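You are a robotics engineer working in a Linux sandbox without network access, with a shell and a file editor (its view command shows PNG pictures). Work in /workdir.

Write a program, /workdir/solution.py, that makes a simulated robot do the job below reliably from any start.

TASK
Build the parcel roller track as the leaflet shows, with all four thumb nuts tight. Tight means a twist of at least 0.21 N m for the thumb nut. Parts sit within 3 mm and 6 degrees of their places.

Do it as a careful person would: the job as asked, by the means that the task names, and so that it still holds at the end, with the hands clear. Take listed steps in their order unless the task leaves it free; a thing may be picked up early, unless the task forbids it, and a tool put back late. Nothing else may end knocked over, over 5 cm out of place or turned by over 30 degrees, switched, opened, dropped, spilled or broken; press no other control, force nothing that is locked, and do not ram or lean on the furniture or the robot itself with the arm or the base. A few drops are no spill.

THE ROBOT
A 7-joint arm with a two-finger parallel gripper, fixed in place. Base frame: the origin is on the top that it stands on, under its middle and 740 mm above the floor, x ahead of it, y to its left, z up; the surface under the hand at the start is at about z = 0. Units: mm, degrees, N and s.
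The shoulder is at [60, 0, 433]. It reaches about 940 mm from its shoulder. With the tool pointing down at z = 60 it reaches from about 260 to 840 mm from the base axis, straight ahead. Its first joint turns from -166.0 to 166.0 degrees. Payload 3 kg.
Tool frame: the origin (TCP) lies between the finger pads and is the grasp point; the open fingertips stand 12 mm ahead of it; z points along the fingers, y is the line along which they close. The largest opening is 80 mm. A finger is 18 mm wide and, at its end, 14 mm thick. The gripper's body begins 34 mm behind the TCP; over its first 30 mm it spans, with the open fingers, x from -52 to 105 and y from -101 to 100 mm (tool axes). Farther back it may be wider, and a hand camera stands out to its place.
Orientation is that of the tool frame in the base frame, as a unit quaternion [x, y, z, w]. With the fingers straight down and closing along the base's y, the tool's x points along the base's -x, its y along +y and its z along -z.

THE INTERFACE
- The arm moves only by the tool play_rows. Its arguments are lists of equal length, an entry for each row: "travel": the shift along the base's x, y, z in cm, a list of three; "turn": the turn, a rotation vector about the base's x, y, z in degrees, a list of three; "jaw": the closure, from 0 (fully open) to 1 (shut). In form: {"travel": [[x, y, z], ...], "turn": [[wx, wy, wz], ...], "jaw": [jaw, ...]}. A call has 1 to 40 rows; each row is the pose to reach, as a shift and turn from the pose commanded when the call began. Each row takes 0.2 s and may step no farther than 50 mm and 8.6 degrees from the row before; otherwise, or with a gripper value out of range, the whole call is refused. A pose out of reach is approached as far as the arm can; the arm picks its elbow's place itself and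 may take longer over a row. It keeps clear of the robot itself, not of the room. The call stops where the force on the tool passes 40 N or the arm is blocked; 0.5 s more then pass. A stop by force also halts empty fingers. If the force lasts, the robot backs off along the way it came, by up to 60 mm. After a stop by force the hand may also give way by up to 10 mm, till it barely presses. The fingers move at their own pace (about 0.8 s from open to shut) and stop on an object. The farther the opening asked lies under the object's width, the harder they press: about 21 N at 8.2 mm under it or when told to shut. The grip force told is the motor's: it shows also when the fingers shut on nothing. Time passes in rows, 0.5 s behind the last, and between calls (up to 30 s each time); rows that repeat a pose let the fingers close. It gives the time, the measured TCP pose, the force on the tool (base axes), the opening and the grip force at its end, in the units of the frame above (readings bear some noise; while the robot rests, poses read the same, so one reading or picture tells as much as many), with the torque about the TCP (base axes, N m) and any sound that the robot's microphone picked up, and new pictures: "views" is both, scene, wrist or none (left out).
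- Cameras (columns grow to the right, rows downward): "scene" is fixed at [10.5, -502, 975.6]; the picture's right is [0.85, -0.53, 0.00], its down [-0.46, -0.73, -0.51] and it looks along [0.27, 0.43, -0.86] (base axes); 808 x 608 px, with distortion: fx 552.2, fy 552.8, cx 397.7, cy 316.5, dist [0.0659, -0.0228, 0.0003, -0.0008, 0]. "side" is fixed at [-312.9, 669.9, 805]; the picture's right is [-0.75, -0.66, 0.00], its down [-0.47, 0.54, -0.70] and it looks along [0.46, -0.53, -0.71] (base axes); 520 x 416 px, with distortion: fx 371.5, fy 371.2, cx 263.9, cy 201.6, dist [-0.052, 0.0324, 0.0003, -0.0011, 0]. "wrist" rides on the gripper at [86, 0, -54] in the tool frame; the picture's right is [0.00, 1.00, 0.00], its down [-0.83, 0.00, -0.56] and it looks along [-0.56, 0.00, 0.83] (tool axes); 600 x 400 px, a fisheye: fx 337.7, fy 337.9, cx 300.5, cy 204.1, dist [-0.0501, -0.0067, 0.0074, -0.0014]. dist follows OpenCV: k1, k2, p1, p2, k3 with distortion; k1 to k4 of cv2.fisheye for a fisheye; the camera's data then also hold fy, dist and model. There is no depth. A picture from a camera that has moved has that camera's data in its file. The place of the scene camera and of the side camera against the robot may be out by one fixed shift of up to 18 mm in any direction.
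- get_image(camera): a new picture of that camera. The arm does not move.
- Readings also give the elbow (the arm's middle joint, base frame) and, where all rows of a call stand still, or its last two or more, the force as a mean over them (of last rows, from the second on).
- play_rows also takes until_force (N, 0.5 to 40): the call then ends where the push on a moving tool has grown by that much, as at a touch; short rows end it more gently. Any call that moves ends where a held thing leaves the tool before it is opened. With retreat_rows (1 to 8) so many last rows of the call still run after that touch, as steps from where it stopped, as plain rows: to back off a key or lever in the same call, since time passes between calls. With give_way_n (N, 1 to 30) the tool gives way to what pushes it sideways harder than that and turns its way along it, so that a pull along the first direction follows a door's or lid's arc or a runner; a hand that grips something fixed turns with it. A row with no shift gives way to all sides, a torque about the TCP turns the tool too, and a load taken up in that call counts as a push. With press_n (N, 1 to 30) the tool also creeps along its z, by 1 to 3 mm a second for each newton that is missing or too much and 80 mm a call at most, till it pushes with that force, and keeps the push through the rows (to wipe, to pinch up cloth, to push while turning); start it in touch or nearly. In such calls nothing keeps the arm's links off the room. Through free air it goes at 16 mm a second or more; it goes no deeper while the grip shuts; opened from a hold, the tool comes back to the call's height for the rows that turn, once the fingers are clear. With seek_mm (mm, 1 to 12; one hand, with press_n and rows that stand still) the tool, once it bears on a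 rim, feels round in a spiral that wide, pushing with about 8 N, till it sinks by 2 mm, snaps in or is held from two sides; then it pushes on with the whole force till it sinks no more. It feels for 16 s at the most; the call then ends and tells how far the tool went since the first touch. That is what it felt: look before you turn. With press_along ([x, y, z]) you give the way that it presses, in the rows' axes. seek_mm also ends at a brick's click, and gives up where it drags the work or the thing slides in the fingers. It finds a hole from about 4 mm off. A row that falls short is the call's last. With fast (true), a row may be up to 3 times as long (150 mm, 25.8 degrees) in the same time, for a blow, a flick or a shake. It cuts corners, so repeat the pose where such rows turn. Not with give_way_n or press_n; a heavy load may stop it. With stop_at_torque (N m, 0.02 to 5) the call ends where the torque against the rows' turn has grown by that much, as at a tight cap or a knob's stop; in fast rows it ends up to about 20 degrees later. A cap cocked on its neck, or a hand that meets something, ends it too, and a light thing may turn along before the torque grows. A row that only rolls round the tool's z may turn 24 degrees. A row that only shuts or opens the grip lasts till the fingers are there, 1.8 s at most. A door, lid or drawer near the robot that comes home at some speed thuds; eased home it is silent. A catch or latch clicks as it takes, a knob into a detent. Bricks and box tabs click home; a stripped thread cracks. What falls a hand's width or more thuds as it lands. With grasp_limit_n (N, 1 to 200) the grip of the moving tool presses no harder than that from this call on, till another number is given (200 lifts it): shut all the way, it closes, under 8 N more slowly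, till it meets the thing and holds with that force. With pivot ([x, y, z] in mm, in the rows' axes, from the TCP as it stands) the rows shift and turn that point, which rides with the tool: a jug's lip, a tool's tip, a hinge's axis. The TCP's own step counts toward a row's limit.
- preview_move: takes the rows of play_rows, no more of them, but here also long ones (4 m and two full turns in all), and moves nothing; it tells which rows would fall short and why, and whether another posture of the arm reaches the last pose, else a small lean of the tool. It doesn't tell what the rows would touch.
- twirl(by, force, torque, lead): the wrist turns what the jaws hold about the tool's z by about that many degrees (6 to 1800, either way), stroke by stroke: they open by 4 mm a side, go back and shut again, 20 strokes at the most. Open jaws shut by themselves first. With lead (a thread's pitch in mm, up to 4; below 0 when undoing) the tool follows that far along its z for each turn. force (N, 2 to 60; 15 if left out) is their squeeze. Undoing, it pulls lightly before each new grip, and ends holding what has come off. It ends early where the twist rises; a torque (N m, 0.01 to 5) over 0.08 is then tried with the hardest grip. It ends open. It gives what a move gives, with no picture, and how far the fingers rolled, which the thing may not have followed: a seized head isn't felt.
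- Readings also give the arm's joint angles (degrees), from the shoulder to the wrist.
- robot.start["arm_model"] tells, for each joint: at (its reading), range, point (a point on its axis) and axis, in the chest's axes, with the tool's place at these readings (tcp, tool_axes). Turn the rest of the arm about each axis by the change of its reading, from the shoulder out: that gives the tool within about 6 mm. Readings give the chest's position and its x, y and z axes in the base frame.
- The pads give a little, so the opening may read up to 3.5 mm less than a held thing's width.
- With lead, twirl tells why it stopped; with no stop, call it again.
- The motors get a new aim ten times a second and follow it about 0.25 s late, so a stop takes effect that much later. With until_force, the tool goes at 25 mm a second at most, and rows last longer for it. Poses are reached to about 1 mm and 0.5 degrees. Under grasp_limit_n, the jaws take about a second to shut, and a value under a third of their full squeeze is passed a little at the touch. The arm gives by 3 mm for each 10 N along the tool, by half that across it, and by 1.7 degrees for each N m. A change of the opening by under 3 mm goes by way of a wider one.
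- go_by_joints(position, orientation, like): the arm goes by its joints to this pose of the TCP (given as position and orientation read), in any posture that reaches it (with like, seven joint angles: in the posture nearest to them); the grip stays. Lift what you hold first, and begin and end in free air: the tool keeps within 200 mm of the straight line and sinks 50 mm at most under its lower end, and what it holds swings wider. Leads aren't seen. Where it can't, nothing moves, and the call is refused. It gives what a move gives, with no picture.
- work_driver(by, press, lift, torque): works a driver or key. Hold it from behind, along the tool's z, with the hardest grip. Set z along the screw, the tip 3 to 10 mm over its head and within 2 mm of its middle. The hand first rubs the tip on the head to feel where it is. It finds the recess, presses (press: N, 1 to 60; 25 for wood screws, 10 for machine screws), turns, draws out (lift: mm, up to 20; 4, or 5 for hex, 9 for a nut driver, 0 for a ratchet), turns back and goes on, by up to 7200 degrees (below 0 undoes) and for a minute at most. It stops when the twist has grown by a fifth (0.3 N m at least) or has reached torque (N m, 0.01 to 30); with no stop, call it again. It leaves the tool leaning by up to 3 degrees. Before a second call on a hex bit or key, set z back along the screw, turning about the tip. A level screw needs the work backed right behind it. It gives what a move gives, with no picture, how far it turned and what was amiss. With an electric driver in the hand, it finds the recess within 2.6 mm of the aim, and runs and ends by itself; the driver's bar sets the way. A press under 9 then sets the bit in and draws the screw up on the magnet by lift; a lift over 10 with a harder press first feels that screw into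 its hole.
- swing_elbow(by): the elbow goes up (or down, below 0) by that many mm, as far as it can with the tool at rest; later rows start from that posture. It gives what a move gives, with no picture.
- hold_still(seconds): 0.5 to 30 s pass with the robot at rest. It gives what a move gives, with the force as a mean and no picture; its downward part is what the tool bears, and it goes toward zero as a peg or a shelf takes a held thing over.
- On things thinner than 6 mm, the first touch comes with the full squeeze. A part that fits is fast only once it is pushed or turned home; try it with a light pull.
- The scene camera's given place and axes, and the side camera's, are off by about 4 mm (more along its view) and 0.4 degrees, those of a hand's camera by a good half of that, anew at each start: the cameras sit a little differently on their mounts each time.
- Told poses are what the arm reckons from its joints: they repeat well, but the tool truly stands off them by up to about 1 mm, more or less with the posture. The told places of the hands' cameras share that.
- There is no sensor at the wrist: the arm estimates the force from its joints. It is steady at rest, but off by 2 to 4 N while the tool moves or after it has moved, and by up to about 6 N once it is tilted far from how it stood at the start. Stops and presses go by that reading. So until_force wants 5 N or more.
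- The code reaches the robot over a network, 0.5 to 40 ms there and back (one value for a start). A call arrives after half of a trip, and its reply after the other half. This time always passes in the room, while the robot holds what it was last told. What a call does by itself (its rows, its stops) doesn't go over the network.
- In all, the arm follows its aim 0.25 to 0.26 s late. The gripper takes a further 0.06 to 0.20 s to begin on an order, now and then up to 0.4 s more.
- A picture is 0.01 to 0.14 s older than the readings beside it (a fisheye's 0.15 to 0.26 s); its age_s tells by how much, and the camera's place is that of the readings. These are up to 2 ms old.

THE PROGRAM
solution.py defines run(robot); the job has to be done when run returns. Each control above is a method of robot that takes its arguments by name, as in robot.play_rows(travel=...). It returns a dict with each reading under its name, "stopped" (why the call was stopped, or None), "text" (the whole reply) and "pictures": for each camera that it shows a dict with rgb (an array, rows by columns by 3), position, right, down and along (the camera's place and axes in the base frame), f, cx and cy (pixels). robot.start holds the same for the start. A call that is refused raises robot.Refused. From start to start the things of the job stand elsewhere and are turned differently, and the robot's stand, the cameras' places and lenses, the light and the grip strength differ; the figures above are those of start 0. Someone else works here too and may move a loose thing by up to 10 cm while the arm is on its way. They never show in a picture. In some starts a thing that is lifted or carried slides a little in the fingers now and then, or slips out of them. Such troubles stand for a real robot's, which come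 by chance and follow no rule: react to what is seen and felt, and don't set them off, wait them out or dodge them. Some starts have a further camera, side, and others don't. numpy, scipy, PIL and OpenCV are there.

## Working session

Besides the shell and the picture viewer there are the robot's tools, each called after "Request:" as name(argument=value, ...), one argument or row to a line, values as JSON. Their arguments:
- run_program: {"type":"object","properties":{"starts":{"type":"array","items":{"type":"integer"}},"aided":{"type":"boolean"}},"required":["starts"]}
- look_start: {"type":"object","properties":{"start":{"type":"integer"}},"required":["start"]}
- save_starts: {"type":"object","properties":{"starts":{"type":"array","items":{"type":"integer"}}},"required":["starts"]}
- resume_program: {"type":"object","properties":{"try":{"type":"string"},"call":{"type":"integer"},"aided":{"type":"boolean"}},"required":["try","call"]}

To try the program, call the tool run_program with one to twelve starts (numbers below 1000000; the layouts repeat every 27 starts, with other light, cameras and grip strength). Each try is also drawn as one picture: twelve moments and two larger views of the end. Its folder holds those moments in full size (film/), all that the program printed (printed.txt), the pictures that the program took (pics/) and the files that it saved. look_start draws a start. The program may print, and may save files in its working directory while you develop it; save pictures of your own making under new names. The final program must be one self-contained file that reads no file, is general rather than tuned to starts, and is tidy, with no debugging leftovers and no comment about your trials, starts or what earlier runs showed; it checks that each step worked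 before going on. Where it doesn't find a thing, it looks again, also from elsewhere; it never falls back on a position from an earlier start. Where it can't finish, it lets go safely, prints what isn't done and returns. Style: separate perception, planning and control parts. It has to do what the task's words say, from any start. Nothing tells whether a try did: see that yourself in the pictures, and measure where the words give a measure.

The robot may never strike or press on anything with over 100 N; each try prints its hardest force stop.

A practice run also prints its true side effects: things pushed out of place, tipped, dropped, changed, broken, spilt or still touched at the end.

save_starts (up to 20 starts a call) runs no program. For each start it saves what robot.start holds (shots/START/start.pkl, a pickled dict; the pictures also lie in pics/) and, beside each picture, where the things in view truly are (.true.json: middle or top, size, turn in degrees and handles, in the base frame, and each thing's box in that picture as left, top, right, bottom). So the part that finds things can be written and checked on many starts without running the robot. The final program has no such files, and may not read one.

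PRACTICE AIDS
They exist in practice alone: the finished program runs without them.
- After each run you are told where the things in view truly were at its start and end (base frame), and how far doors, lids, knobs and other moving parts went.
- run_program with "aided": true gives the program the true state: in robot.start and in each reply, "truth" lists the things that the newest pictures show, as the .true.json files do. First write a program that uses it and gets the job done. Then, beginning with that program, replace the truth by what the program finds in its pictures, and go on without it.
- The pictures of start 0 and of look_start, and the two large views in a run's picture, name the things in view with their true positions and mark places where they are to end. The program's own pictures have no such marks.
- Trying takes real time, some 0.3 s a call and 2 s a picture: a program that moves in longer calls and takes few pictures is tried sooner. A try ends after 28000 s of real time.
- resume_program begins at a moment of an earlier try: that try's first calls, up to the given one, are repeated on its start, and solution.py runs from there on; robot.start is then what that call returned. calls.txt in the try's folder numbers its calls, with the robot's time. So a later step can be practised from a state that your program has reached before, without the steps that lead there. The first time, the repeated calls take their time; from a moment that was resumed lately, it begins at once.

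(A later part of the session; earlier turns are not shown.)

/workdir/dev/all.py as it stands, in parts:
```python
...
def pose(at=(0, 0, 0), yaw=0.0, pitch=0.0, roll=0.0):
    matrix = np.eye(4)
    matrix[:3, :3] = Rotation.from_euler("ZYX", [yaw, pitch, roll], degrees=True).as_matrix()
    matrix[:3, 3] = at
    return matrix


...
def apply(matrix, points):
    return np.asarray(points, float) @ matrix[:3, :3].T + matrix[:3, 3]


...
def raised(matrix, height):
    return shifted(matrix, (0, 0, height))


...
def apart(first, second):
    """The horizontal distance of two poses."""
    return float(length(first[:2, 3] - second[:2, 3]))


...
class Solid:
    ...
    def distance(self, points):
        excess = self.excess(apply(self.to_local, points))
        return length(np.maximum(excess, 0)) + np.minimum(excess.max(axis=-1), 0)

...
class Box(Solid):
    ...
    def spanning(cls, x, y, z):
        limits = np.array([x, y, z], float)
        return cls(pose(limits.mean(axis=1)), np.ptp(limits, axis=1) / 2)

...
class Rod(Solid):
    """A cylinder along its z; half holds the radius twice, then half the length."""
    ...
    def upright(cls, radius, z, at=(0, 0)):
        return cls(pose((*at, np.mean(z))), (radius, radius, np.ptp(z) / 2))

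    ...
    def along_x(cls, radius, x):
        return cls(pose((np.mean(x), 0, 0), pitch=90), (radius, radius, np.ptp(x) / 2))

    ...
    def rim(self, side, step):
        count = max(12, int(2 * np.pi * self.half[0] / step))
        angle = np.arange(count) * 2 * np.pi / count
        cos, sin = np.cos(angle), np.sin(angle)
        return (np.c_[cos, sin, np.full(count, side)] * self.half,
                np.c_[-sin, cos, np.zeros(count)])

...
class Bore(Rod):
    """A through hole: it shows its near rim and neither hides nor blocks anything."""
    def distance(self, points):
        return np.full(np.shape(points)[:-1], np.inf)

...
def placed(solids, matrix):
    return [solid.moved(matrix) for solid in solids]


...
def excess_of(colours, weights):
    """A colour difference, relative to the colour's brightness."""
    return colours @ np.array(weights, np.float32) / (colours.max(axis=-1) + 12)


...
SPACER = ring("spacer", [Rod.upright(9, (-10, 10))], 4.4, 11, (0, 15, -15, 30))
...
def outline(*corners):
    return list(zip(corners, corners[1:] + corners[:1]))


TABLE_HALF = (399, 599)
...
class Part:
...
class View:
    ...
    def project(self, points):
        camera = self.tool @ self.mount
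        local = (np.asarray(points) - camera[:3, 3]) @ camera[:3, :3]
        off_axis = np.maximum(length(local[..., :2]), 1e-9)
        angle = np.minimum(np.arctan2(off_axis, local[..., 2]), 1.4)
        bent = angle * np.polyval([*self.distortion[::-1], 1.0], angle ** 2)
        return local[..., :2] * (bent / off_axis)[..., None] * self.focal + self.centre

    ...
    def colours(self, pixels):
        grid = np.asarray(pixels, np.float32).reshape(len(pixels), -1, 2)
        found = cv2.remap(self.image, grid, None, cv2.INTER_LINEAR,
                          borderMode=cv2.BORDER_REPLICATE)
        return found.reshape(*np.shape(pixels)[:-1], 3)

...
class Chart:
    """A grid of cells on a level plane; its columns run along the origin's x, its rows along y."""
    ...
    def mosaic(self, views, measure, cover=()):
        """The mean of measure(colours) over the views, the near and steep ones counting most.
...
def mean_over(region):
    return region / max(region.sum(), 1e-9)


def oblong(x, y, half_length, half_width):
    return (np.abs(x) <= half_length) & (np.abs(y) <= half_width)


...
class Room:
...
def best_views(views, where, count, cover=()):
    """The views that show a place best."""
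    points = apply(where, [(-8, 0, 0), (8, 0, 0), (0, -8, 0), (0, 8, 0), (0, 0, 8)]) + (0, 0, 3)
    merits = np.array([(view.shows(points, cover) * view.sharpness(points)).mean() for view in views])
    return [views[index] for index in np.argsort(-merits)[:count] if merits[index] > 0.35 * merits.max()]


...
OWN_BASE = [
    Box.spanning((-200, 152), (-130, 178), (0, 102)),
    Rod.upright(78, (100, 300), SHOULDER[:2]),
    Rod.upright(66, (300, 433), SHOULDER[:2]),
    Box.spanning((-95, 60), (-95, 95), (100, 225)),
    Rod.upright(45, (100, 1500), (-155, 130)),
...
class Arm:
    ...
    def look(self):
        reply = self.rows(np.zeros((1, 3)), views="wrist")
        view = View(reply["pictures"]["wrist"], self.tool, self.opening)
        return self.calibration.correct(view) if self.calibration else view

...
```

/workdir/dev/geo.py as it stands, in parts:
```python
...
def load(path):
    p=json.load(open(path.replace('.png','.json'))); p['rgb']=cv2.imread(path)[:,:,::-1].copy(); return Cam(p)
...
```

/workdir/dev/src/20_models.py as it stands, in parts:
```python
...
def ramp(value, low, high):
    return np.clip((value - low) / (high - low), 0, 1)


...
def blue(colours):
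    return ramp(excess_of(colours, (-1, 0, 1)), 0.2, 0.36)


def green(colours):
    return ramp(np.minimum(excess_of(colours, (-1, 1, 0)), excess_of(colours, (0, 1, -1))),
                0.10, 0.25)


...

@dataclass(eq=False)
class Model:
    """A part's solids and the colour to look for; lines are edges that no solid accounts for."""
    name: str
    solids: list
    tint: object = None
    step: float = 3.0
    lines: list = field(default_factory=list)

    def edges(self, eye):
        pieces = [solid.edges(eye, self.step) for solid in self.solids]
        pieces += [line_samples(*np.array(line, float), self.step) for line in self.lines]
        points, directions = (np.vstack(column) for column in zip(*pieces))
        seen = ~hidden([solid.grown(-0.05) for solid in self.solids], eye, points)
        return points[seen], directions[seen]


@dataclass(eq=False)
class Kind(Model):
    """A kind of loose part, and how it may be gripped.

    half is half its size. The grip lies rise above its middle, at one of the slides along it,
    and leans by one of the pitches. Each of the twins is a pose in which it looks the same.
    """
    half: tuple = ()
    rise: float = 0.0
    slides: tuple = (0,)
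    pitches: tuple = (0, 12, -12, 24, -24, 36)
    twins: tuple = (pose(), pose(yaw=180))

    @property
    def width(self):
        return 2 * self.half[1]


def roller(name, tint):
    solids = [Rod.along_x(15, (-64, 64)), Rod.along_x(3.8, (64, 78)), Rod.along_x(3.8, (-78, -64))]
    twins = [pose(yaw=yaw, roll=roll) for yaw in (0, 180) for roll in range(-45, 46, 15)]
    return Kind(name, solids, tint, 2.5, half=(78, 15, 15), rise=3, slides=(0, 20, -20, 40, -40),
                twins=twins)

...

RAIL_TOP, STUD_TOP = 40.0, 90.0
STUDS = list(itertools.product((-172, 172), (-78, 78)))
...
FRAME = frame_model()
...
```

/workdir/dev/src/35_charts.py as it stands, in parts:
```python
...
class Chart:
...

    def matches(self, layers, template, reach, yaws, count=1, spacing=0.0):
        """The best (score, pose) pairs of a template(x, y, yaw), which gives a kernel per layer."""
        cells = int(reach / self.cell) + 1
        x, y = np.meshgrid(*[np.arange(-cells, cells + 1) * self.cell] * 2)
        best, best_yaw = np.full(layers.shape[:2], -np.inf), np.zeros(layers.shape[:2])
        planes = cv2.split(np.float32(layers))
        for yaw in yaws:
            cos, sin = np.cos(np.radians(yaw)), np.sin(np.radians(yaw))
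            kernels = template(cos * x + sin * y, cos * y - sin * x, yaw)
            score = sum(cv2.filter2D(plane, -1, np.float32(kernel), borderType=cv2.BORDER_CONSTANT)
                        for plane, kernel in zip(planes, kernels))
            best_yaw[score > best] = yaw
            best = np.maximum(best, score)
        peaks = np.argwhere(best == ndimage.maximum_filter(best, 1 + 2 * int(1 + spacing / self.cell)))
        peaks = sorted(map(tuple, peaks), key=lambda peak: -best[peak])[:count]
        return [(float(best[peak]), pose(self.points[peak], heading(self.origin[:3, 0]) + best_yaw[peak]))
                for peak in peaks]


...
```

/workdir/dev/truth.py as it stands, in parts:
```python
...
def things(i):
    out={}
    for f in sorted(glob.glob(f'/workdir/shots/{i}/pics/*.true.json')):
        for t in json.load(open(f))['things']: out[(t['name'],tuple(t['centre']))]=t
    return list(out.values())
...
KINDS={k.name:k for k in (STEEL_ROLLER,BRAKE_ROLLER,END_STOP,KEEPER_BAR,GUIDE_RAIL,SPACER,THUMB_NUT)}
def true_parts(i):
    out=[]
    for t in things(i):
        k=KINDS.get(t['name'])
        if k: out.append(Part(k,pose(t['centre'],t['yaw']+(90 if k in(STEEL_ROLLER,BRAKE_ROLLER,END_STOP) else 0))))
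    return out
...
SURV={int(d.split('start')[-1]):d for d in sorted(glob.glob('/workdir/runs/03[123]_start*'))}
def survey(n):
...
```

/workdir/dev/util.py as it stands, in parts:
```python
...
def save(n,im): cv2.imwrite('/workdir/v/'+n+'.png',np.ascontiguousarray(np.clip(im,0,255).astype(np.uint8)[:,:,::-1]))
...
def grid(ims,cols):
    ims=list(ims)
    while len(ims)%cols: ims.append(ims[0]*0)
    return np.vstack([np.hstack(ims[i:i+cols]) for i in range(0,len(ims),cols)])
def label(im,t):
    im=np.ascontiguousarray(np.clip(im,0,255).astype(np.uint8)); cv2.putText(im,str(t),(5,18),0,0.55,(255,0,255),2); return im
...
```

View /workdir/v/a.png

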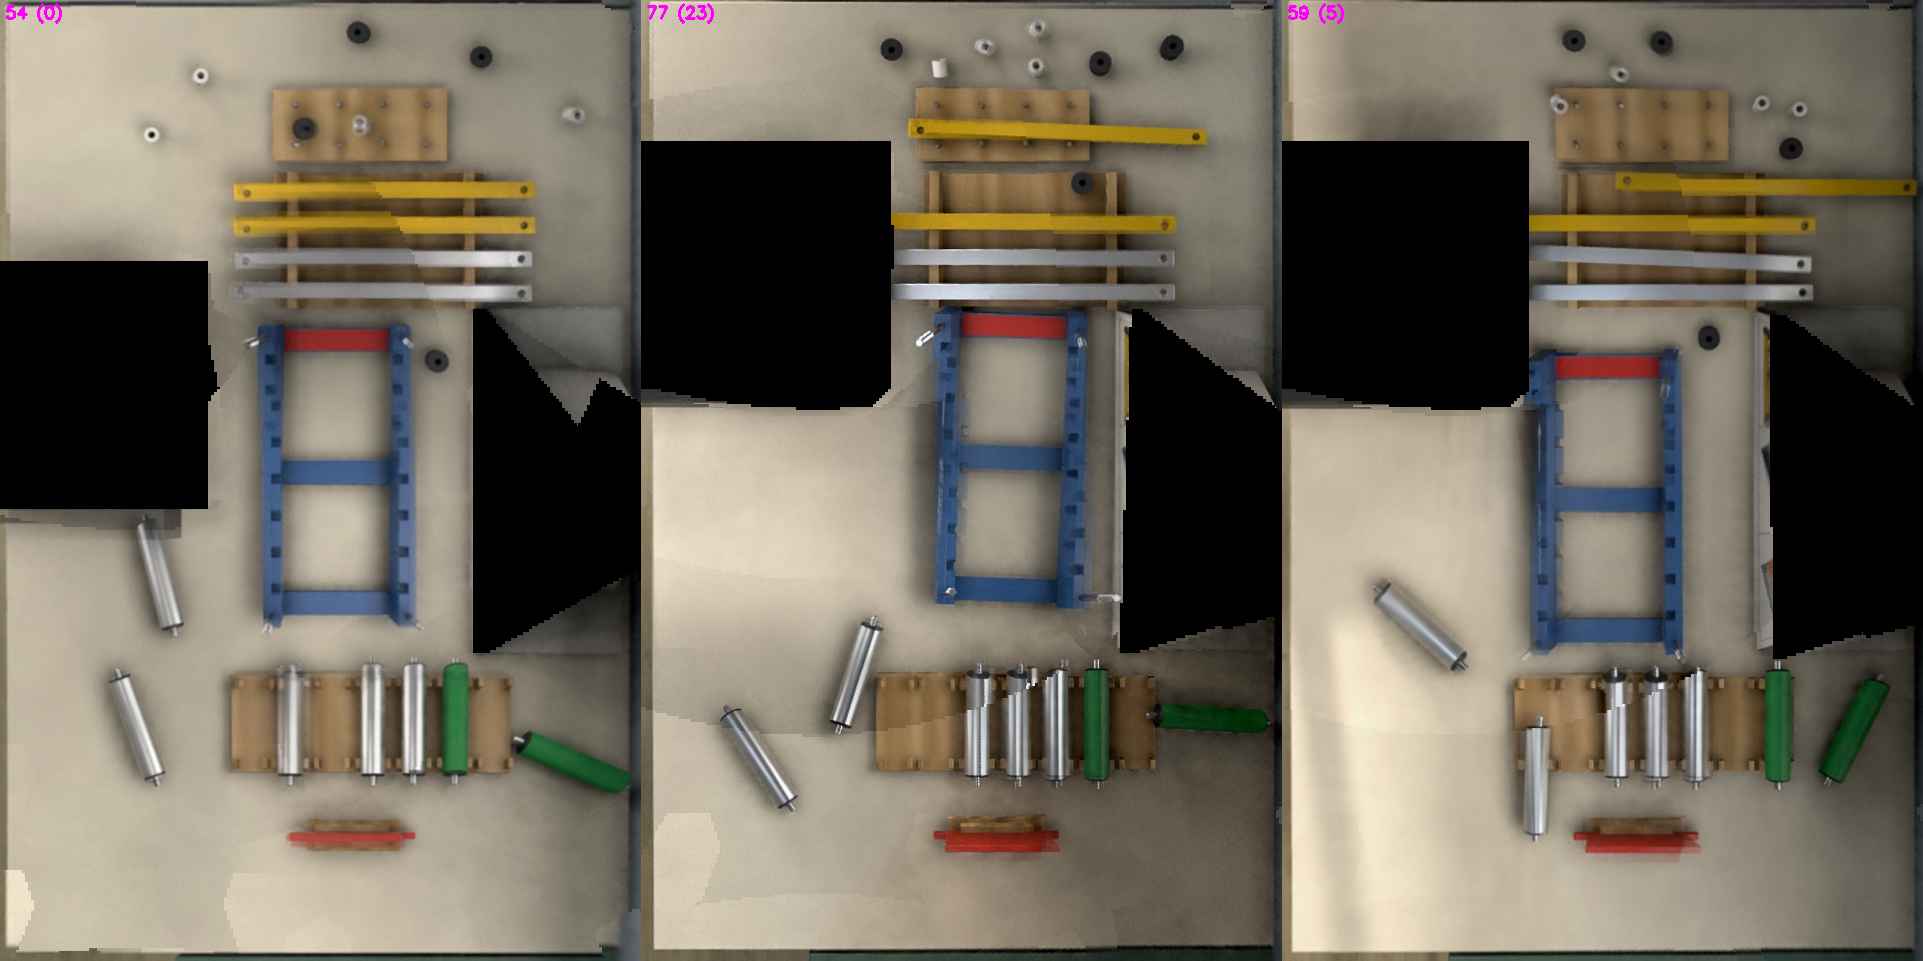

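```bash
cd /workdir/dev; cat > t21.py <<'E'
from truth import *
import sys
M={}
for n in SURV:
    room,vs=survey(n)
    ch=Chart(raised(room.table,18),(400,600),2); m,seen=ch.mosaic(vs,lambda c:c,room.cover)
    M[n]=(m.astype(np.float16),seen)
pickle.dump(M,open('mos.pkl','wb'))
ims=[]
for n in list(SURV)[:27]:
    m=np.float32(M[n][0]); c=excess_of(m,(-1,0,1))
    g=np.clip((c+.25)/.35,0,1)*255*M[n][1]
    ims.append(label(cv2.resize(np.dstack([g]*3),None,fx=.55,fy=.55,interpolation=cv2.INTER_AREA),n))
save('a',grid(ims,9))
E
time python3 t21.py
```

```text
real	0m12.760s
user	0m13.193s
sys	0m0.352s
```

View /workdir/v/a.png

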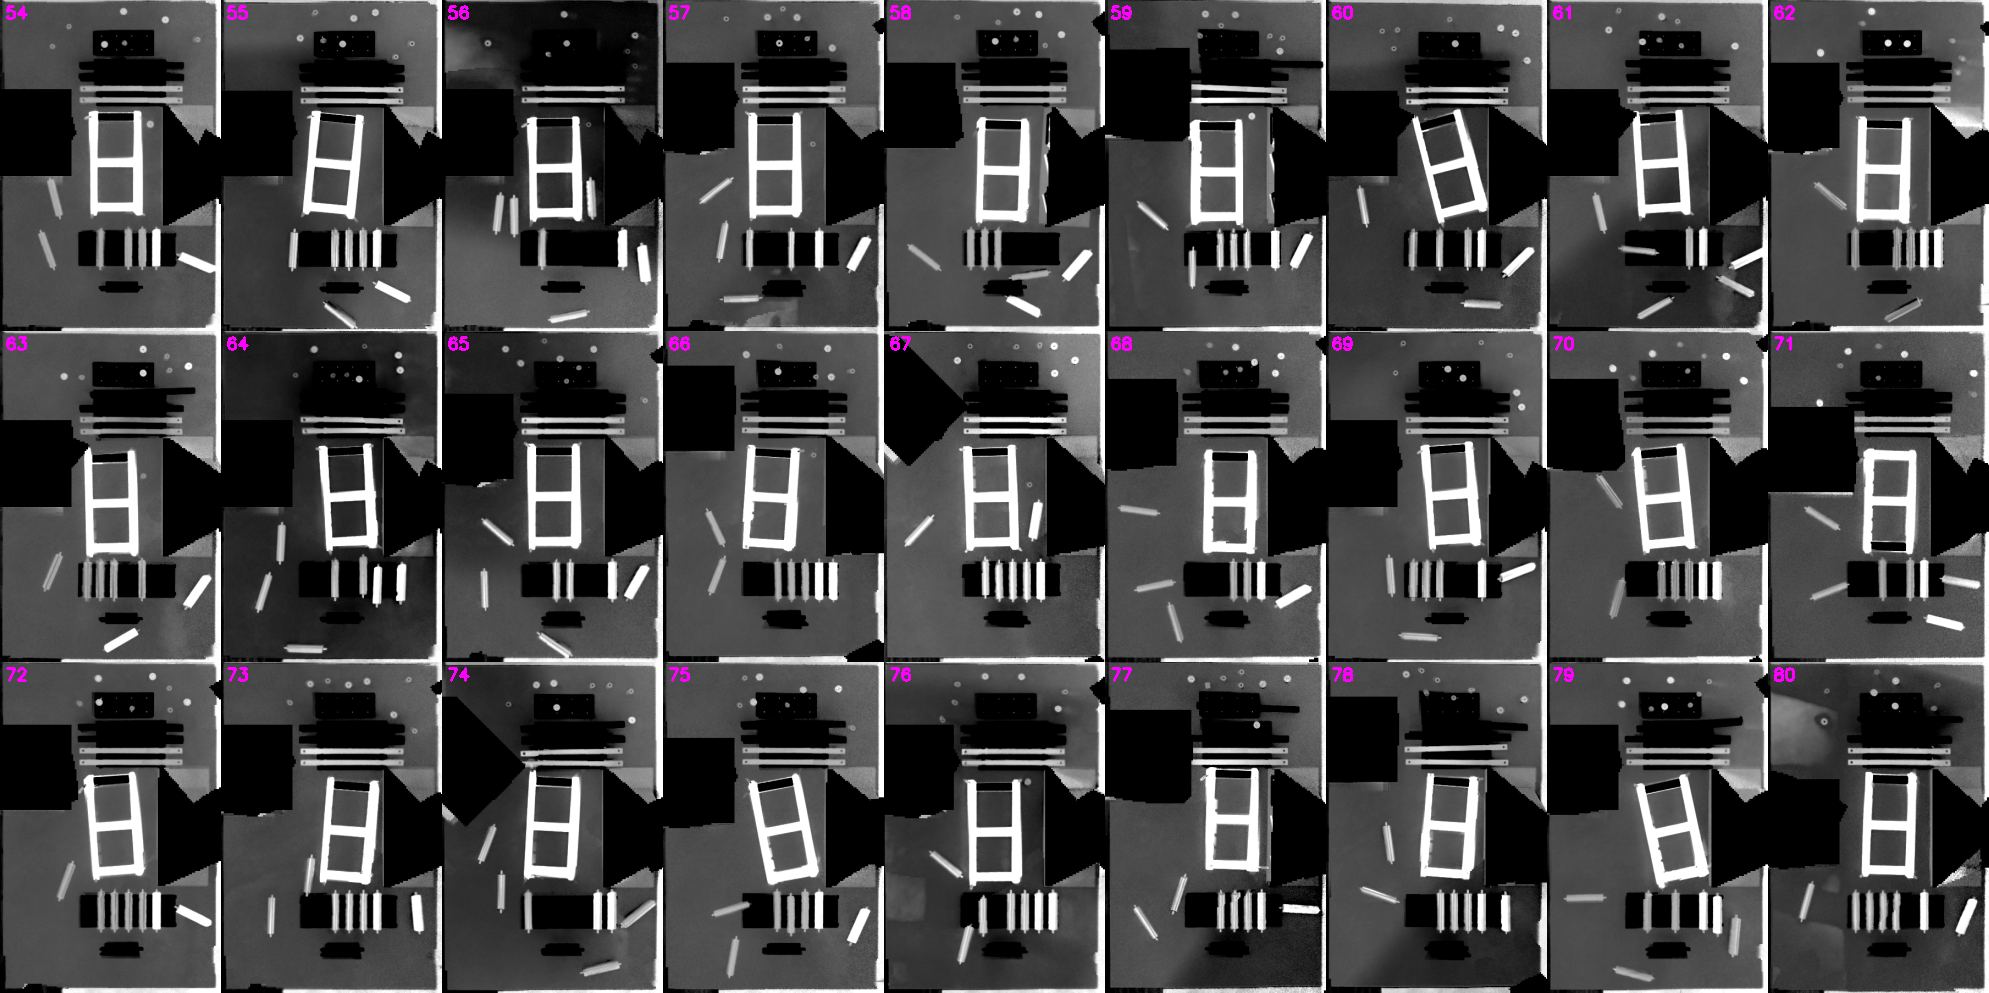

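```bash
cd /workdir/dev; cat > t22.py <<'E'
from truth import *
# crops of rings and special parts in their best views
ims=[]
for n in (54,56,64,77,80,62,71,59):
    room,vs=survey(n)
    ps=[p for p in true_parts(n%27) if p.model is SPACER]
    for p in ps[:3]:
        for v in best_views(vs,p.where,2,room.cover):
            u=v.project(p.where[:3,3]); c=cv2.getRectSubPix(v.image,(50,50),tuple(map(float,u))); ims.append(label(cv2.resize(c,None,fx=3,fy=3,interpolation=cv2.INTER_CUBIC),n))
save('a',grid(ims,12))
for t in things(23)+things(26): print(t['name'],t['centre'],t.get('size'),t['yaw'],{k:v for k,v in t.items() if k not in('name','centre','size','yaw','box')})
E
python3 t22.py | cut -c1-200 | grep -v roller
```

```text
track frame [302.0, 268.0, 45.0] [370.0, 176.0, 90.0] -88.0 {'tilt': 0, 'foot_top_z': [0.0, 90.0]}
end stop [285.0, 740.0, 33.0] [8.0, 156.0, 50.0] -90.0 {'tilt': 0, 'foot_top_z': [8.0, 58.0]}
keeper bar [320.0, 58.0, 20.0] [370.0, 19.0, 4.0] 0.0 {'tilt': 0, 'foot_top_z': [18.0, 22.0]}
guide rail [319.0, -27.0, 24.0] [370.0, 19.0, 12.0] 0.0 {'tilt': 0, 'foot_top_z': [18.0, 30.0]}
keeper bar [320.0, 16.0, 20.0] [370.0, 19.0, 4.0] 0.0 {'tilt': 0, 'foot_top_z': [18.0, 22.0]}
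guide rail [362.0, -140.0, 14.0] [370.0, 19.0, 12.0] -178.0 {'tilt': 0, 'foot_top_z': [8.0, 20.0]}
spacer [216.0, -221.0, 8.0] [18.0, 18.0, 20.0] -7.0 {'tilt': 90, 'foot_top_z': [-3.0, 20.0]}
spacer [273.0, -248.0, 10.0] [18.0, 18.0, 20.0] 166.0 {'tilt': 0, 'foot_top_z': [0.0, 20.0]}
spacer [339.0, -270.0, 10.0] [18.0, 18.0, 20.0] -61.0 {'tilt': 0, 'foot_top_z': [0.0, 20.0]}
track frame [333.0, 36.0, 45.0] [370.0, 176.0, 90.0] -88.0 {'tilt': 0, 'foot_top_z': [0.0, 90.0]}
end stop [335.0, 490.0, 33.0] [8.0, 156.0, 50.0] -90.0 {'tilt': 0, 'foot_top_z': [8.0, 58.0]}
keeper bar [370.0, -192.0, 20.0] [370.0, 19.0, 4.0] 0.0 {'tilt': 0, 'foot_top_z': [18.0, 22.0]}
guide rail [370.0, -276.0, 24.0] [370.0, 19.0, 12.0] 0.0 {'tilt': 0, 'foot_top_z': [18.0, 30.0]}
keeper bar [370.0, -234.0, 20.0] [370.0, 19.0, 4.0] 0.0 {'tilt': 0, 'foot_top_z': [18.0, 22.0]}
guide rail [411.0, -347.0, 15.0] [370.0, 19.0, 12.0] 0.0 {'tilt': 68, 'foot_top_z': [4.0, 26.0]}
spacer [108.0, -450.0, 10.0] [18.0, 18.0, 20.0] -80.0 {'tilt': 0, 'foot_top_z': [0.0, 20.0]}
spacer [290.0, -519.0, 10.0] [18.0, 18.0, 20.0] 35.0 {'tilt': 0, 'foot_top_z': [0.0, 20.0]}
spacer [498.0, -388.0, 10.0] [18.0, 18.0, 20.0] 74.0 {'tilt': 0, 'foot_top_z': [0.0, 20.0]}
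```

View /workdir/v/a.png

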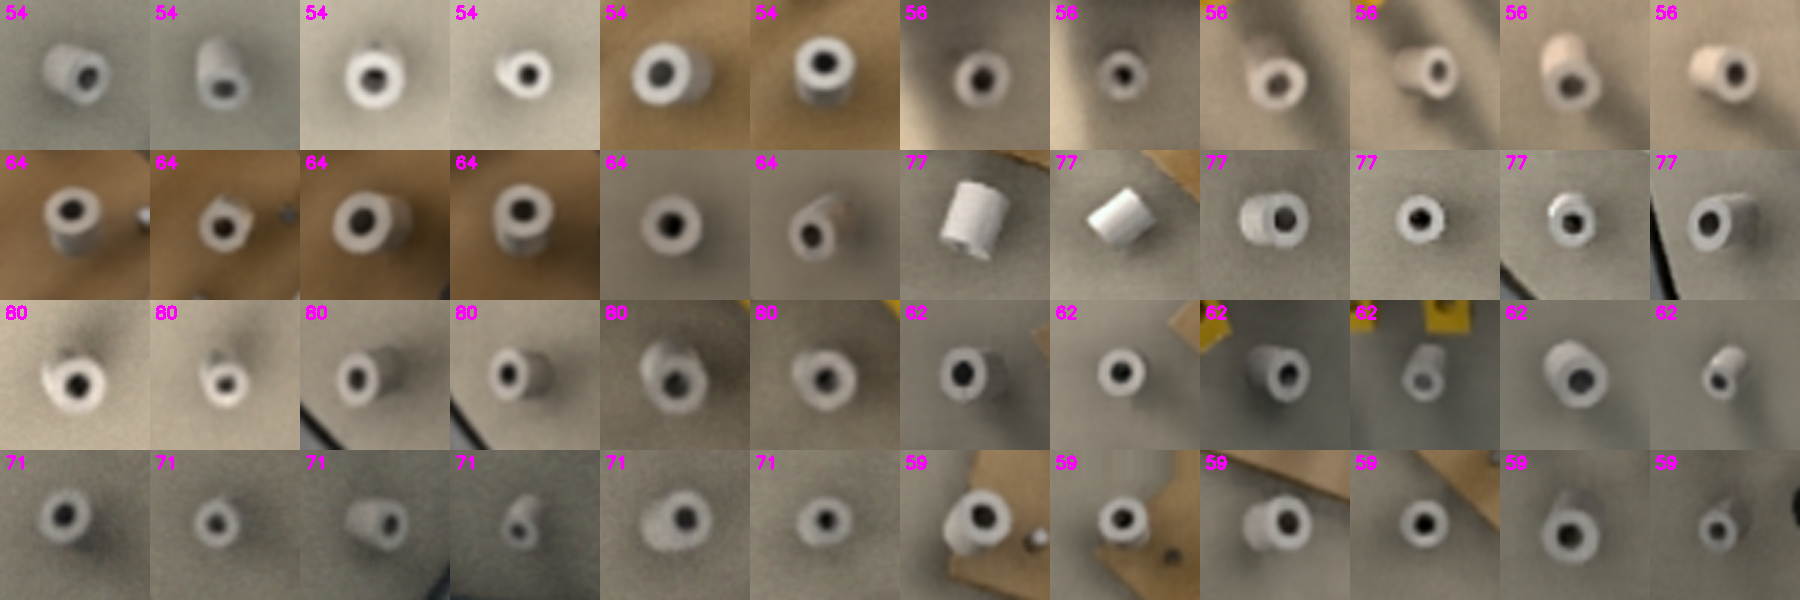

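```bash
cd /workdir/dev; python3 - <<'E'
s=open('src/20_models.py').read()
s=s.replace('''@dataclass(eq=False)
class Model:''','''def grey(colours):
    """Bare metal and white plastic are cooler in colour than the table and the wooden racks."""
    return ramp(excess_of(colours, (-1, 0, 1)), -0.24, 0.02) * (1 - blue(colours)) * (1 - green(colours))


def lightness(colours):
    """How much lighter each pixel is than its surroundings."""
    levels = np.log(colours.max(axis=-1) + 8)
    return levels - cv2.blur(levels, (31, 31))


def darkness(colours):
    return -lightness(colours)


@dataclass(eq=False)
class Model:''')
old=s[s.index('@dataclass(eq=False)\nclass Kind'):s.index('RAIL_TOP, STUD_TOP')]
new='''@dataclass(eq=False)
class Stance:
    """A way for a part to lie: its turn, the range of its middle's height, its half size from above."""
    turn: np.ndarray
    heights: tuple
    outline: tuple


@dataclass(eq=False)
class Kind(Model):
    """A kind of loose part, how it is told from its surroundings and how it may be gripped.

    half is half its size. The grip lies rise above its middle, at one of the slides along it,
    and leans by one of the pitches. Each of the twins is a pose in which it looks the same.
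    """
    look: object = None
    half: tuple = ()
    stances: tuple = ()
    rise: float = 0.0
    slides: tuple = (0,)
    pitches: tuple = (0, 12, -12, 24, -24, 36)
    twins: tuple = (pose(), pose(yaw=180))

    @property
    def width(self):
        return 2 * self.half[1]

    @property
    def is_ring(self):
        return self.half[0] == self.half[1]

    @property
    def is_bar(self):
        return self.half[0] > 100

    @property
    def skin(self):
        """Points at which the part shows its own colour from any side."""
        if self.is_ring:
            return Rod.upright(0.75 * self.half[0], (0, self.half[2])).rim(1, 9)[0] + (0, 0, self.half[2] / 2)
        return np.linspace((-0.75 * self.half[0], 0, 0), (0.75 * self.half[0], 0, 0), 12)


def roller(name, tint):
    solids = [Rod.along_x(15, (-64, 64)), Rod.along_x(3.8, (64, 78)), Rod.along_x(3.8, (-78, -64))]
    return Kind(name, solids, tint, 2.5, look=tint or grey, half=(78, 15, 15),
                stances=[Stance(pose(), heights, (64, 15)) for heights in ((15, 29), (29, 65))],
                rise=3, slides=(0, 20, -20, 40, -40),
                twins=[pose(yaw=yaw, roll=roll) for yaw in (0, 180) for roll in range(-45, 46, 15)])


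def bar(name, thickness, tint):
    z = (-thickness / 2, thickness / 2)
    solids = [Box.spanning((-185, 185), (-9.5, 9.5), z), Bore.upright(4.7, z, (172, 0)),
              Bore.upright(4.7, z, (-172, 0))]
    return Kind(name, solids, tint, look=tint or grey, half=(185, 9.5, z[1]),
                stances=[Stance(pose(), np.add(heights, z[1]), (185, 9.5)) for heights in ((0, 20), (20, 55))],
                rise=4, slides=(0, 22, -22, 45, -45, 65, -65), pitches=(0, 12, -12))


def ring(name, solids, bore, look, rise, pitches):
    """A part that goes over a stud; the first of its solids is the widest and the uppermost."""
    radius, top = solids[0].half[0], solids[0].frame[2, 3] + solids[0].half[2]
    stances = [Stance(pose(), (top, top + 10), (radius, radius)),
               Stance(pose(pitch=90), (radius, radius + 10), (top + 0.1, radius))]
    return Kind(name, solids + [Bore.upright(bore, (-top, top))], None, 1.5, look=look,
                half=(radius, radius, top), stances=stances, rise=rise, pitches=pitches,
                twins=[pose(yaw=yaw) for yaw in range(0, 360, 20)])


STEEL_ROLLER = roller("steel roller", None)
BRAKE_ROLLER = roller("brake roller", green)
END_STOP = Kind("end stop", [Box.spanning((-62, 62), (-4, 4), (-25, 25)),
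                             Box.spanning((62, 78), (-4, 4), (-25, -16)),
                             Box.spanning((-78, -62), (-4, 4), (-25, -16))],
                red, 2.5, look=red, half=(78, 4, 25), stances=[Stance(pose(), (25, 40), (64, 9))],
                rise=19, slides=(0, 20, -20))
KEEPER_BAR = bar("keeper bar", 4, None)
GUIDE_RAIL = bar("guide rail", 12, yellow)
SPACER = ring("spacer", [Rod.upright(9, (-10, 10))], 4.4, lightness, 11, (0, 15, -15, 30))
THUMB_NUT = ring("thumb nut", [Rod.upright(13.8, (-3.5, 7.5)), Rod.upright(8, (-7.5, -3.5))],
                 4.1, darkness, 10.5, (0,))

'''
s=s.replace(old,new)
open('src/20_models.py','w').write(s)
E
cat > src/45_parts.py <<'E'
# ======================================================================================
# Perception: the loose parts
# ======================================================================================

def part_template(kind, stance):
    """A part from above against its surroundings, to be matched on the kind's look."""
    def template(x, y, yaw):
        if stance.outline[0] == stance.outline[1]:
            radius = np.hypot(x, y)
            bore, body = radius < 3.5, (radius > 5) & (radius < stance.outline[0])
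            around = np.abs(radius - stance.outline[0] - 6) < 4
            return [mean_over(body) - 0.7 * mean_over(around) - 0.3 * mean_over(bore)]
        body = oblong(x, y, *stance.outline)
        around = oblong(x, y, *np.add(stance.outline, 10)) & ~oblong(x, y, *np.add(stance.outline, 2))
        return [mean_over(body) - mean_over(around)]
    return template


def guesses(kind, stance, area, half, views, cover):
    """The places in an area that look most like a part from above, the likeliest first."""
    reach = np.hypot(*stance.outline) + 14
    chart = Chart(raised(area, np.mean(stance.heights) + kind.half[2] / 2), half, np.clip(reach / 35, 1.5, 3.5))
    layer, seen = chart.mosaic(views, kind.look, cover)
    if not seen.any():
        return []
    layer = layer[tuple(ndimage.distance_transform_edt(~seen, return_distances=False, return_indices=True))]
    yaws = [0] if stance.outline[0] == stance.outline[1] else np.arange(0, 180, min(400 / reach, 22.5))
    matches = chart.matches(layer, part_template(kind, stance), reach, yaws, 150, 12)
    return [(score, raised(where, -kind.half[2] / 2) @ stance.turn) for score, where in matches if score > 0.06]


def overlaps(part, solids):
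    points = apply(part.where, part.model.skin)
    return np.mean(np.min([solid.distance(points) for solid in solids], axis=0) < 3) > 0.3
E
cat > t23.py <<'E'
from truth import *
import sys
R=pickle.load(open('rooms2.pkl','rb'))
kinds=[KINDS[k] for k in sys.argv[1].split(',')]
for n in map(int,sys.argv[2:]) if len(sys.argv)>2 else SURV:
    _,vs=survey(n); room=Room(*R[n][:2]); F=R[n][2]; tp=true_parts(n%27)
    for k in kinds:
        t=time.time(); known=placed(FRAME.solids,F)+OWN_BASE+[s for p in tp if p.model is not k and p.model.half[0]>=k.half[0] for s in p.solids]
        g=guesses(k,k.stances[0],room.table,TABLE_HALF,vs,room.cover); out=[]
        for sc,w in g:
            if overlaps(Part(k,w),known): continue
            d=min([apart(w,p.where) for p in tp if p.model is k]+[99])
            out.append(f'{sc:.2f}'+(f'*{d:.0f}' if d<25 else ''))
            if d<25: known+=Part(k,w).solids
        print(n,k.name,' '.join(out[:9]),round(time.time()-t,1))
E
python3 t23.py 'steel roller' ; python3 t23.py spacer
```

```text
54 steel roller 0.67 0.67 0.66 0.66 0.65 0.65 0.64 0.63*2 0.61*2 1.2
55 steel roller 0.73*3 0.73*3 0.69*3 0.65 0.65*3 0.64 0.63 0.63 0.62 1.1
56 steel roller 0.72*2 0.71*8 0.66 0.64 0.64 0.64 0.63 0.62 0.61*1 1.1
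57 steel roller 0.70 0.69 0.68 0.60*1 0.60 0.60 0.59 0.58 0.57 1.1
58 steel roller 0.67 0.66 0.65 0.65 0.63*2 0.60*2 0.60 0.59 0.57 1.1
59 steel roller 0.70*3 0.69*3 0.65*3 0.64 0.63 0.60 0.59 0.58*0 0.56 1.1
60 steel roller 0.69*3 0.68*2 0.67*2 0.66 0.65 0.65 0.65 0.65 0.64 1.1
61 steel roller 0.78 0.78 0.73 0.69*1 0.66 0.66 0.63 0.60 0.58*3 1.1
62 steel roller 0.64 0.64 0.64 0.62 0.60 0.59*1 0.57 0.56 0.55 1.1
63 steel roller 0.65 0.65 0.65 0.65 0.64 0.64 0.64 0.64 0.64 1.1
64 steel roller 0.76 0.76 0.72 0.72*3 0.70*2 0.67 0.63 0.63 0.63 1.1
65 steel roller 0.67*1 0.66 0.65*1 0.65 0.64 0.64 0.64 0.61 0.57 1.1
66 steel roller 0.71 0.68 0.66 0.63 0.62 0.62*0 0.62 0.61 0.61 1.1
67 steel roller 0.80*0 0.79*1 0.74*1 0.72*1 0.70 0.70 0.67 0.59 0.57 1.1
68 steel roller 0.66 0.64 0.64 0.64*2 0.59 0.59*2 0.58 0.57 0.57 1.1
69 steel roller 0.73*0 0.72 0.70*0 0.67*3 0.66 0.66 0.65 0.63 0.57 1.1
70 steel roller 0.67 0.65 0.63 0.63 0.61 0.60 0.60 0.60 0.57*3 1.2
71 steel roller 0.66 0.65 0.63*2 0.60*2 0.58 0.58 0.58 0.58 0.57 1.2
72 steel roller 0.64 0.64 0.64 0.63 0.60 0.59 0.59 0.58 0.58*2 1.2
73 steel roller 0.68*1 0.67 0.67*1 0.67 0.67 0.66 0.66 0.64*1 0.64 1.2
74 steel roller 0.67 0.66*2 0.65 0.64 0.64 0.64 0.63 0.59 0.58 1.2
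75 steel roller 0.67 0.66 0.66 0.65 0.65 0.65 0.65*2 0.63*3 0.60*3 1.2
76 steel roller 0.81*1 0.78*1 0.78*2 0.66 0.64 0.64 0.64 0.62*3 0.60 1.1
77 steel roller 0.76 0.76*2 0.74*2 0.71*2 0.69 0.69 0.68 0.68 0.66 1.1
78 steel roller 0.75*1 0.73 0.73 0.73*2 0.72*0 0.70 0.69 0.69 0.66 1.2
79 steel roller 0.67 0.64*0 0.63*2 0.63 0.59 0.56 0.56 0.56 0.56 1.1
80 steel roller 0.72*1 0.71*1 0.69 0.68*2 0.68 0.66*1 0.65 0.64 0.63 1.1
54 spacer 0.52 0.46*0 0.39 0.32 0.32*2 0.30 0.30*3 0.30 0.30 1.1
55 spacer 0.53 0.52 0.44 0.43 0.43*2 0.41*2 0.40 0.39 0.38 1.1
56 spacer 0.48 0.47*0 0.44*2 0.39 0.34 0.33*2 0.32 0.31 0.31 1.1
57 spacer 0.58*1 0.52*1 0.51 0.45*1 0.30 0.29 0.26 0.26 0.24 1.0
58 spacer 0.64*1 0.44 0.41*1 0.39 0.39*3 0.37 0.37 0.36 0.34 1.0
59 spacer 0.60*1 0.51*0 0.48*3 0.46 0.43 0.33 0.33 0.32 0.32 1.1
60 spacer 0.58 0.58*1 0.55*2 0.50*1 0.43 0.38 0.36 0.36 0.36 1.1
61 spacer 0.59*3 0.54*0 0.53 0.47 0.43*0 0.41 0.38 0.37 0.34 1.1
62 spacer 0.61*2 0.54*1 0.47 0.47 0.45 0.44*1 0.43 0.41 0.37 1.1
63 spacer 0.66 0.62 0.60 0.57 0.55 0.54 0.53 0.53*2 0.53 1.1
64 spacer 0.59*0 0.59 0.44 0.40*3 0.39 0.38 0.37 0.37 0.36 1.1
65 spacer 0.47*1 0.45*2 0.40 0.38*1 0.33 0.32 0.31 0.28 0.27 1.1
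66 spacer 0.55 0.55*0 0.51 0.49*1 0.46 0.41 0.41*2 0.39 0.38 1.0
67 spacer 0.62*1 0.54*0 0.49 0.49*1 0.45 0.34 0.33 0.33 0.32 1.1
68 spacer 0.51 0.41 0.38 0.35*1 0.34 0.34 0.34 0.32*0 0.31 1.1
69 spacer 0.68 0.68*0 0.54*1 0.43 0.41 0.39 0.38 0.37*2 0.35 1.1
70 spacer 0.69*1 0.52 0.51 0.49*1 0.47 0.40 0.39*2 0.38 0.35 1.1
71 spacer 0.45*1 0.44*0 0.35 0.34 0.32 0.32*1 0.31 0.31 0.30 1.1
72 spacer 0.57*2 0.53 0.46*1 0.41 0.40 0.40 0.35 0.35 0.35*3 1.1
73 spacer 0.40*2 0.39 0.35 0.33*1 0.33*1 0.30 0.29 0.27 0.21 1.1
74 spacer 0.56*3 0.55*3 0.52*2 0.49 0.42 0.41 0.40 0.40 0.40 1.1
75 spacer 0.61*1 0.54 0.51 0.49 0.45*2 0.44 0.44 0.42 0.42*3 1.1
76 spacer 0.44 0.42 0.39 0.39 0.38 0.38*3 0.37 0.37 0.36*1 1.0
77 spacer 0.70 0.56 0.55*1 0.47 0.47 0.45*2 0.44 0.41 0.40 1.1
78 spacer 0.72 0.52*1 0.49*2 0.44 0.41 0.37 0.35 0.35 0.34 1.1
79 spacer 0.78*1 0.61 0.51*1 0.48 0.42*3 0.39 0.38 0.34 0.33 1.0
80 spacer 0.51*1 0.48*2 0.44 0.43*1 0.41 0.32 0.32 0.30 0.30 1.0
```

```bash
cd /workdir/dev; python3 - <<'E'
s=open('src/35_charts.py').read()
s=s.replace('''    def matches(self, layers, template, reach, yaws, count=1, spacing=0.0):
        """The best (score, pose) pairs of a template(x, y, yaw), which gives a kernel per layer."""''','''    def matches(self, layers, template, reach, yaws, count=1, spacing=0.0, combine=sum):
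        """The best (score, pose) pairs of a template(x, y, yaw), whose kernels take the layers in turn."""''')
s=s.replace('''            score = sum(cv2.filter2D(plane, -1, np.float32(kernel), borderType=cv2.BORDER_CONSTANT)
                        for plane, kernel in zip(planes, kernels))''','''            score = combine([cv2.filter2D(plane, -1, np.float32(kernel), borderType=cv2.BORDER_REPLICATE)
                             for plane, kernel in zip(itertools.cycle(planes), kernels)])''')
open('src/35_charts.py','w').write(s)
s=open('src/45_parts.py').read()
old=s[s.index('def part_template'):s.index('def guesses')]
new='''def part_template(stance):
    """A part from above against each side of its surroundings."""
    def round_template(x, y, yaw):
        radius, sector = np.hypot(x, y), np.round(np.arctan2(y, x) / np.pi * 3) % 6
        body = mean_over((radius > 5) & (radius < stance.outline[0]))
        around = np.abs(radius - stance.outline[0] - 6) < 3.5
        return [1.3 * body - mean_over(around & (sector == index)) - 0.3 * mean_over(radius < 3.5)
                for index in range(6)]

    def oblong_template(x, y, yaw):
        half_length, half_width = stance.outline
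        ends = oblong(np.abs(x) - half_length - 7, y, 5, half_width)
        return [mean_over(oblong(x - end * half_length / 2, y, half_length / 2, half_width))
                - 0.85 * mean_over(oblong(x - end * half_length / 2, y - side * (half_width + 6), half_length / 2, 4))
                - 0.15 * mean_over(ends) for end in (-1, 1) for side in (-1, 1)]

    return round_template if stance.outline[0] == stance.outline[1] else oblong_template


def weakest(scores):
    return 0.85 * np.min(scores, axis=0) + 0.15 * np.mean(scores, axis=0)


'''
s=s.replace(old,new).replace("part_template(kind, stance), reach, yaws, 150, 12)","part_template(stance), reach, yaws, 150, 12, weakest)")
open('src/45_parts.py','w').write(s)
E
(python3 t23.py 'steel roller' > o1 &  python3 t23.py spacer > o2; wait); paste o1 o2 | sed 's/steel roller//;s/spacer//'
```

```text
54  0.67*3 0.65*0 0.64*1 0.35*2 0.32*6 0.30 0.16 0.14 0.13 2.2	54  0.54 0.49*0 0.28*3 0.27*2 0.24 0.20 0.20 0.17 0.16 1.3
55  0.74*2 0.74*2 0.72*2 0.62*3 0.34*3 0.27 0.16 0.15 0.15 2.1	55  0.54 0.41*2 0.37*2 0.29 0.26 0.25*1 0.25 0.24 0.20 1.2
56  0.76*0 0.69*8 0.60*1 0.58*4 0.35*2 0.24 0.19 0.16 0.15 2.1	56  0.45*0 0.42*2 0.40 0.30 0.29 0.26 0.25 0.23*3 0.21 1.2
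57  0.61*3 0.60*2 0.43*1 0.43*3 0.37*2 0.21 0.20 0.19 0.14 2.1	57  0.58*1 0.55 0.54*1 0.38*1 0.15 0.14 0.14 0.14 0.13 1.2
58  0.67*2 0.62*3 0.61*2 0.33*3 0.32*1 0.14 0.14 0.13 0.13 2.1	58  0.68*1 0.48 0.44*3 0.44*1 0.18 0.15 0.15 0.15 0.13 1.2
59  0.72*1 0.70*2 0.67*3 0.50*16 0.42*2 0.19 0.17 0.16 0.16 2.1	59  0.62*1 0.56*0 0.53 0.49*3 0.20 0.17 0.16 0.14 0.13 1.2
60  0.70*3 0.69*2 0.68*1 0.50*5 0.49*4 0.21 0.15 0.14 0.12 2.1	60  0.63*1 0.63 0.58*2 0.51*1 0.22 0.20 0.19 0.18 0.18 1.2
61  0.70*3 0.55*3 0.54*4 0.50*13 0.43*1 0.19 0.18 0.17 0.14 2.1	61  0.65*3 0.58*0 0.33*0 0.33 0.27 0.21 0.19 0.19 0.19 1.2
62  0.61*5 0.58*2 0.50*1 0.30*4 0.26 0.25*3 0.15 0.14 0.14 2.0	62  0.68*2 0.54*1 0.44 0.41*1 0.27 0.24 0.21 0.16 0.15 1.2
63  0.66*1 0.62*3 0.61*3 0.59*3 0.32*1 0.19 0.15 0.14 0.14 2.0	63  0.58*2 0.56*0 0.56 0.50*1 0.34 0.34 0.26 0.22 0.20 1.1
64  0.71*2 0.70*2 0.63*6 0.61*2 0.57*3 0.20 0.18 0.18 0.16 2.0	64  0.64 0.63*0 0.40*3 0.26*2 0.23 0.23 0.18 0.18 0.17 1.2
65  0.70*1 0.70*1 0.51*4 0.44*4 0.37*7 0.18 0.16 0.15 0.14 2.0	65  0.47*1 0.47*2 0.33 0.31*1 0.19 0.16 0.16 0.14 0.13 1.2
66  0.66*2 0.63*3 0.60*4 0.36*1 0.35*2 0.24 0.16 0.14 0.13 2.0	66  0.57*0 0.56 0.50*1 0.43*2 0.22 0.17 0.17 0.17 0.16 1.2
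67  0.83*1 0.82*0 0.76*2 0.76*1 0.40*2 0.26 0.25 0.14 0.12 2.0	67  0.64*1 0.57*1 0.51 0.48*1 0.22 0.19 0.18 0.17 0.17 1.2
68  0.69*2 0.64*2 0.37*2 0.35*2 0.32*3 0.18 0.14 0.14 0.14 1.9	68  0.47 0.36*1 0.34*0 0.27*4 0.18 0.18 0.15 0.15 0.14 1.2
69  0.76*2 0.71*2 0.69*3 0.46*3 0.43*3 0.33 0.33 0.20 0.19 1.9	69  0.73 0.70*0 0.54*1 0.35*2 0.23 0.21 0.20 0.19 0.19 1.2
70  0.61*2 0.60*3 0.57*5 0.29*2 0.25*3 0.20 0.16 0.15 0.15 1.9	70  0.72*1 0.51*1 0.48 0.38*2 0.29 0.26 0.24 0.20 0.18 1.2
71  0.67*3 0.63*1 0.53*5 0.38*1 0.37*2 0.14 0.13 0.12 0.12 2.0	71  0.45*1 0.45*0 0.33 0.28*2 0.24 0.20 0.19 0.17 0.15 1.2
72  0.63*1 0.63*1 0.63*2 0.59*1 0.33*1 0.27 0.17 0.12 0.12 2.0	72  0.63*2 0.58 0.50*1 0.39*3 0.24 0.22 0.17 0.17 0.15 1.2
73  0.71*1 0.70*1 0.68*1 0.45*2 0.43*2 0.21 0.19 0.15 0.14 2.0	73  0.38*1 0.34*1 0.34 0.32*2 0.17 0.15 0.15 0.14 0.14 1.2
74  0.66*2 0.53*3 0.51*1 0.47*8 0.46*7 0.18 0.17 0.15 0.14 2.0	74  0.60*3 0.55*3 0.54*2 0.31 0.25 0.25 0.20 0.19 0.17 1.2
75  0.67*1 0.67*6 0.64*1 0.39*4 0.37*2 0.17 0.14 0.13 0.12 2.0	75  0.65*1 0.58 0.51*2 0.44*3 0.24 0.21 0.19 0.18 0.17 1.2
76  0.84*1 0.81*1 0.79*2 0.57*2 0.49*6 0.20 0.18 0.16 0.12 2.0	76  0.38*1 0.37 0.37*3 0.31*1 0.23 0.20 0.18 0.18 0.18 1.1
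77  0.77*2 0.76*1 0.73*1 0.39*2 0.36*4 0.20 0.20 0.16 0.14 2.0	77  0.72 0.54*3 0.41*2 0.37*4 0.31 0.27 0.24 0.23 0.22 1.1
78  0.76*1 0.74*3 0.73*0 0.46*1 0.37*3 0.21 0.19 0.13 0.12 2.0	78  0.74 0.54*1 0.51*2 0.26 0.23*3 0.21 0.19 0.17 0.17 1.1
79  0.69*0 0.67*7 0.44*6 0.33*3 0.33*5 0.19 0.18 0.17 0.14 2.0	79  0.83*1 0.61 0.53*1 0.42*3 0.36 0.29 0.24 0.23 0.23 1.1
80  0.75*1 0.74*1 0.71*4 0.69*1 0.48*4 0.19 0.18 0.17 0.17 2.0	80  0.50*2 0.49*2 0.42 0.35*1 0.35 0.25 0.25 0.22 0.20 1.1
```

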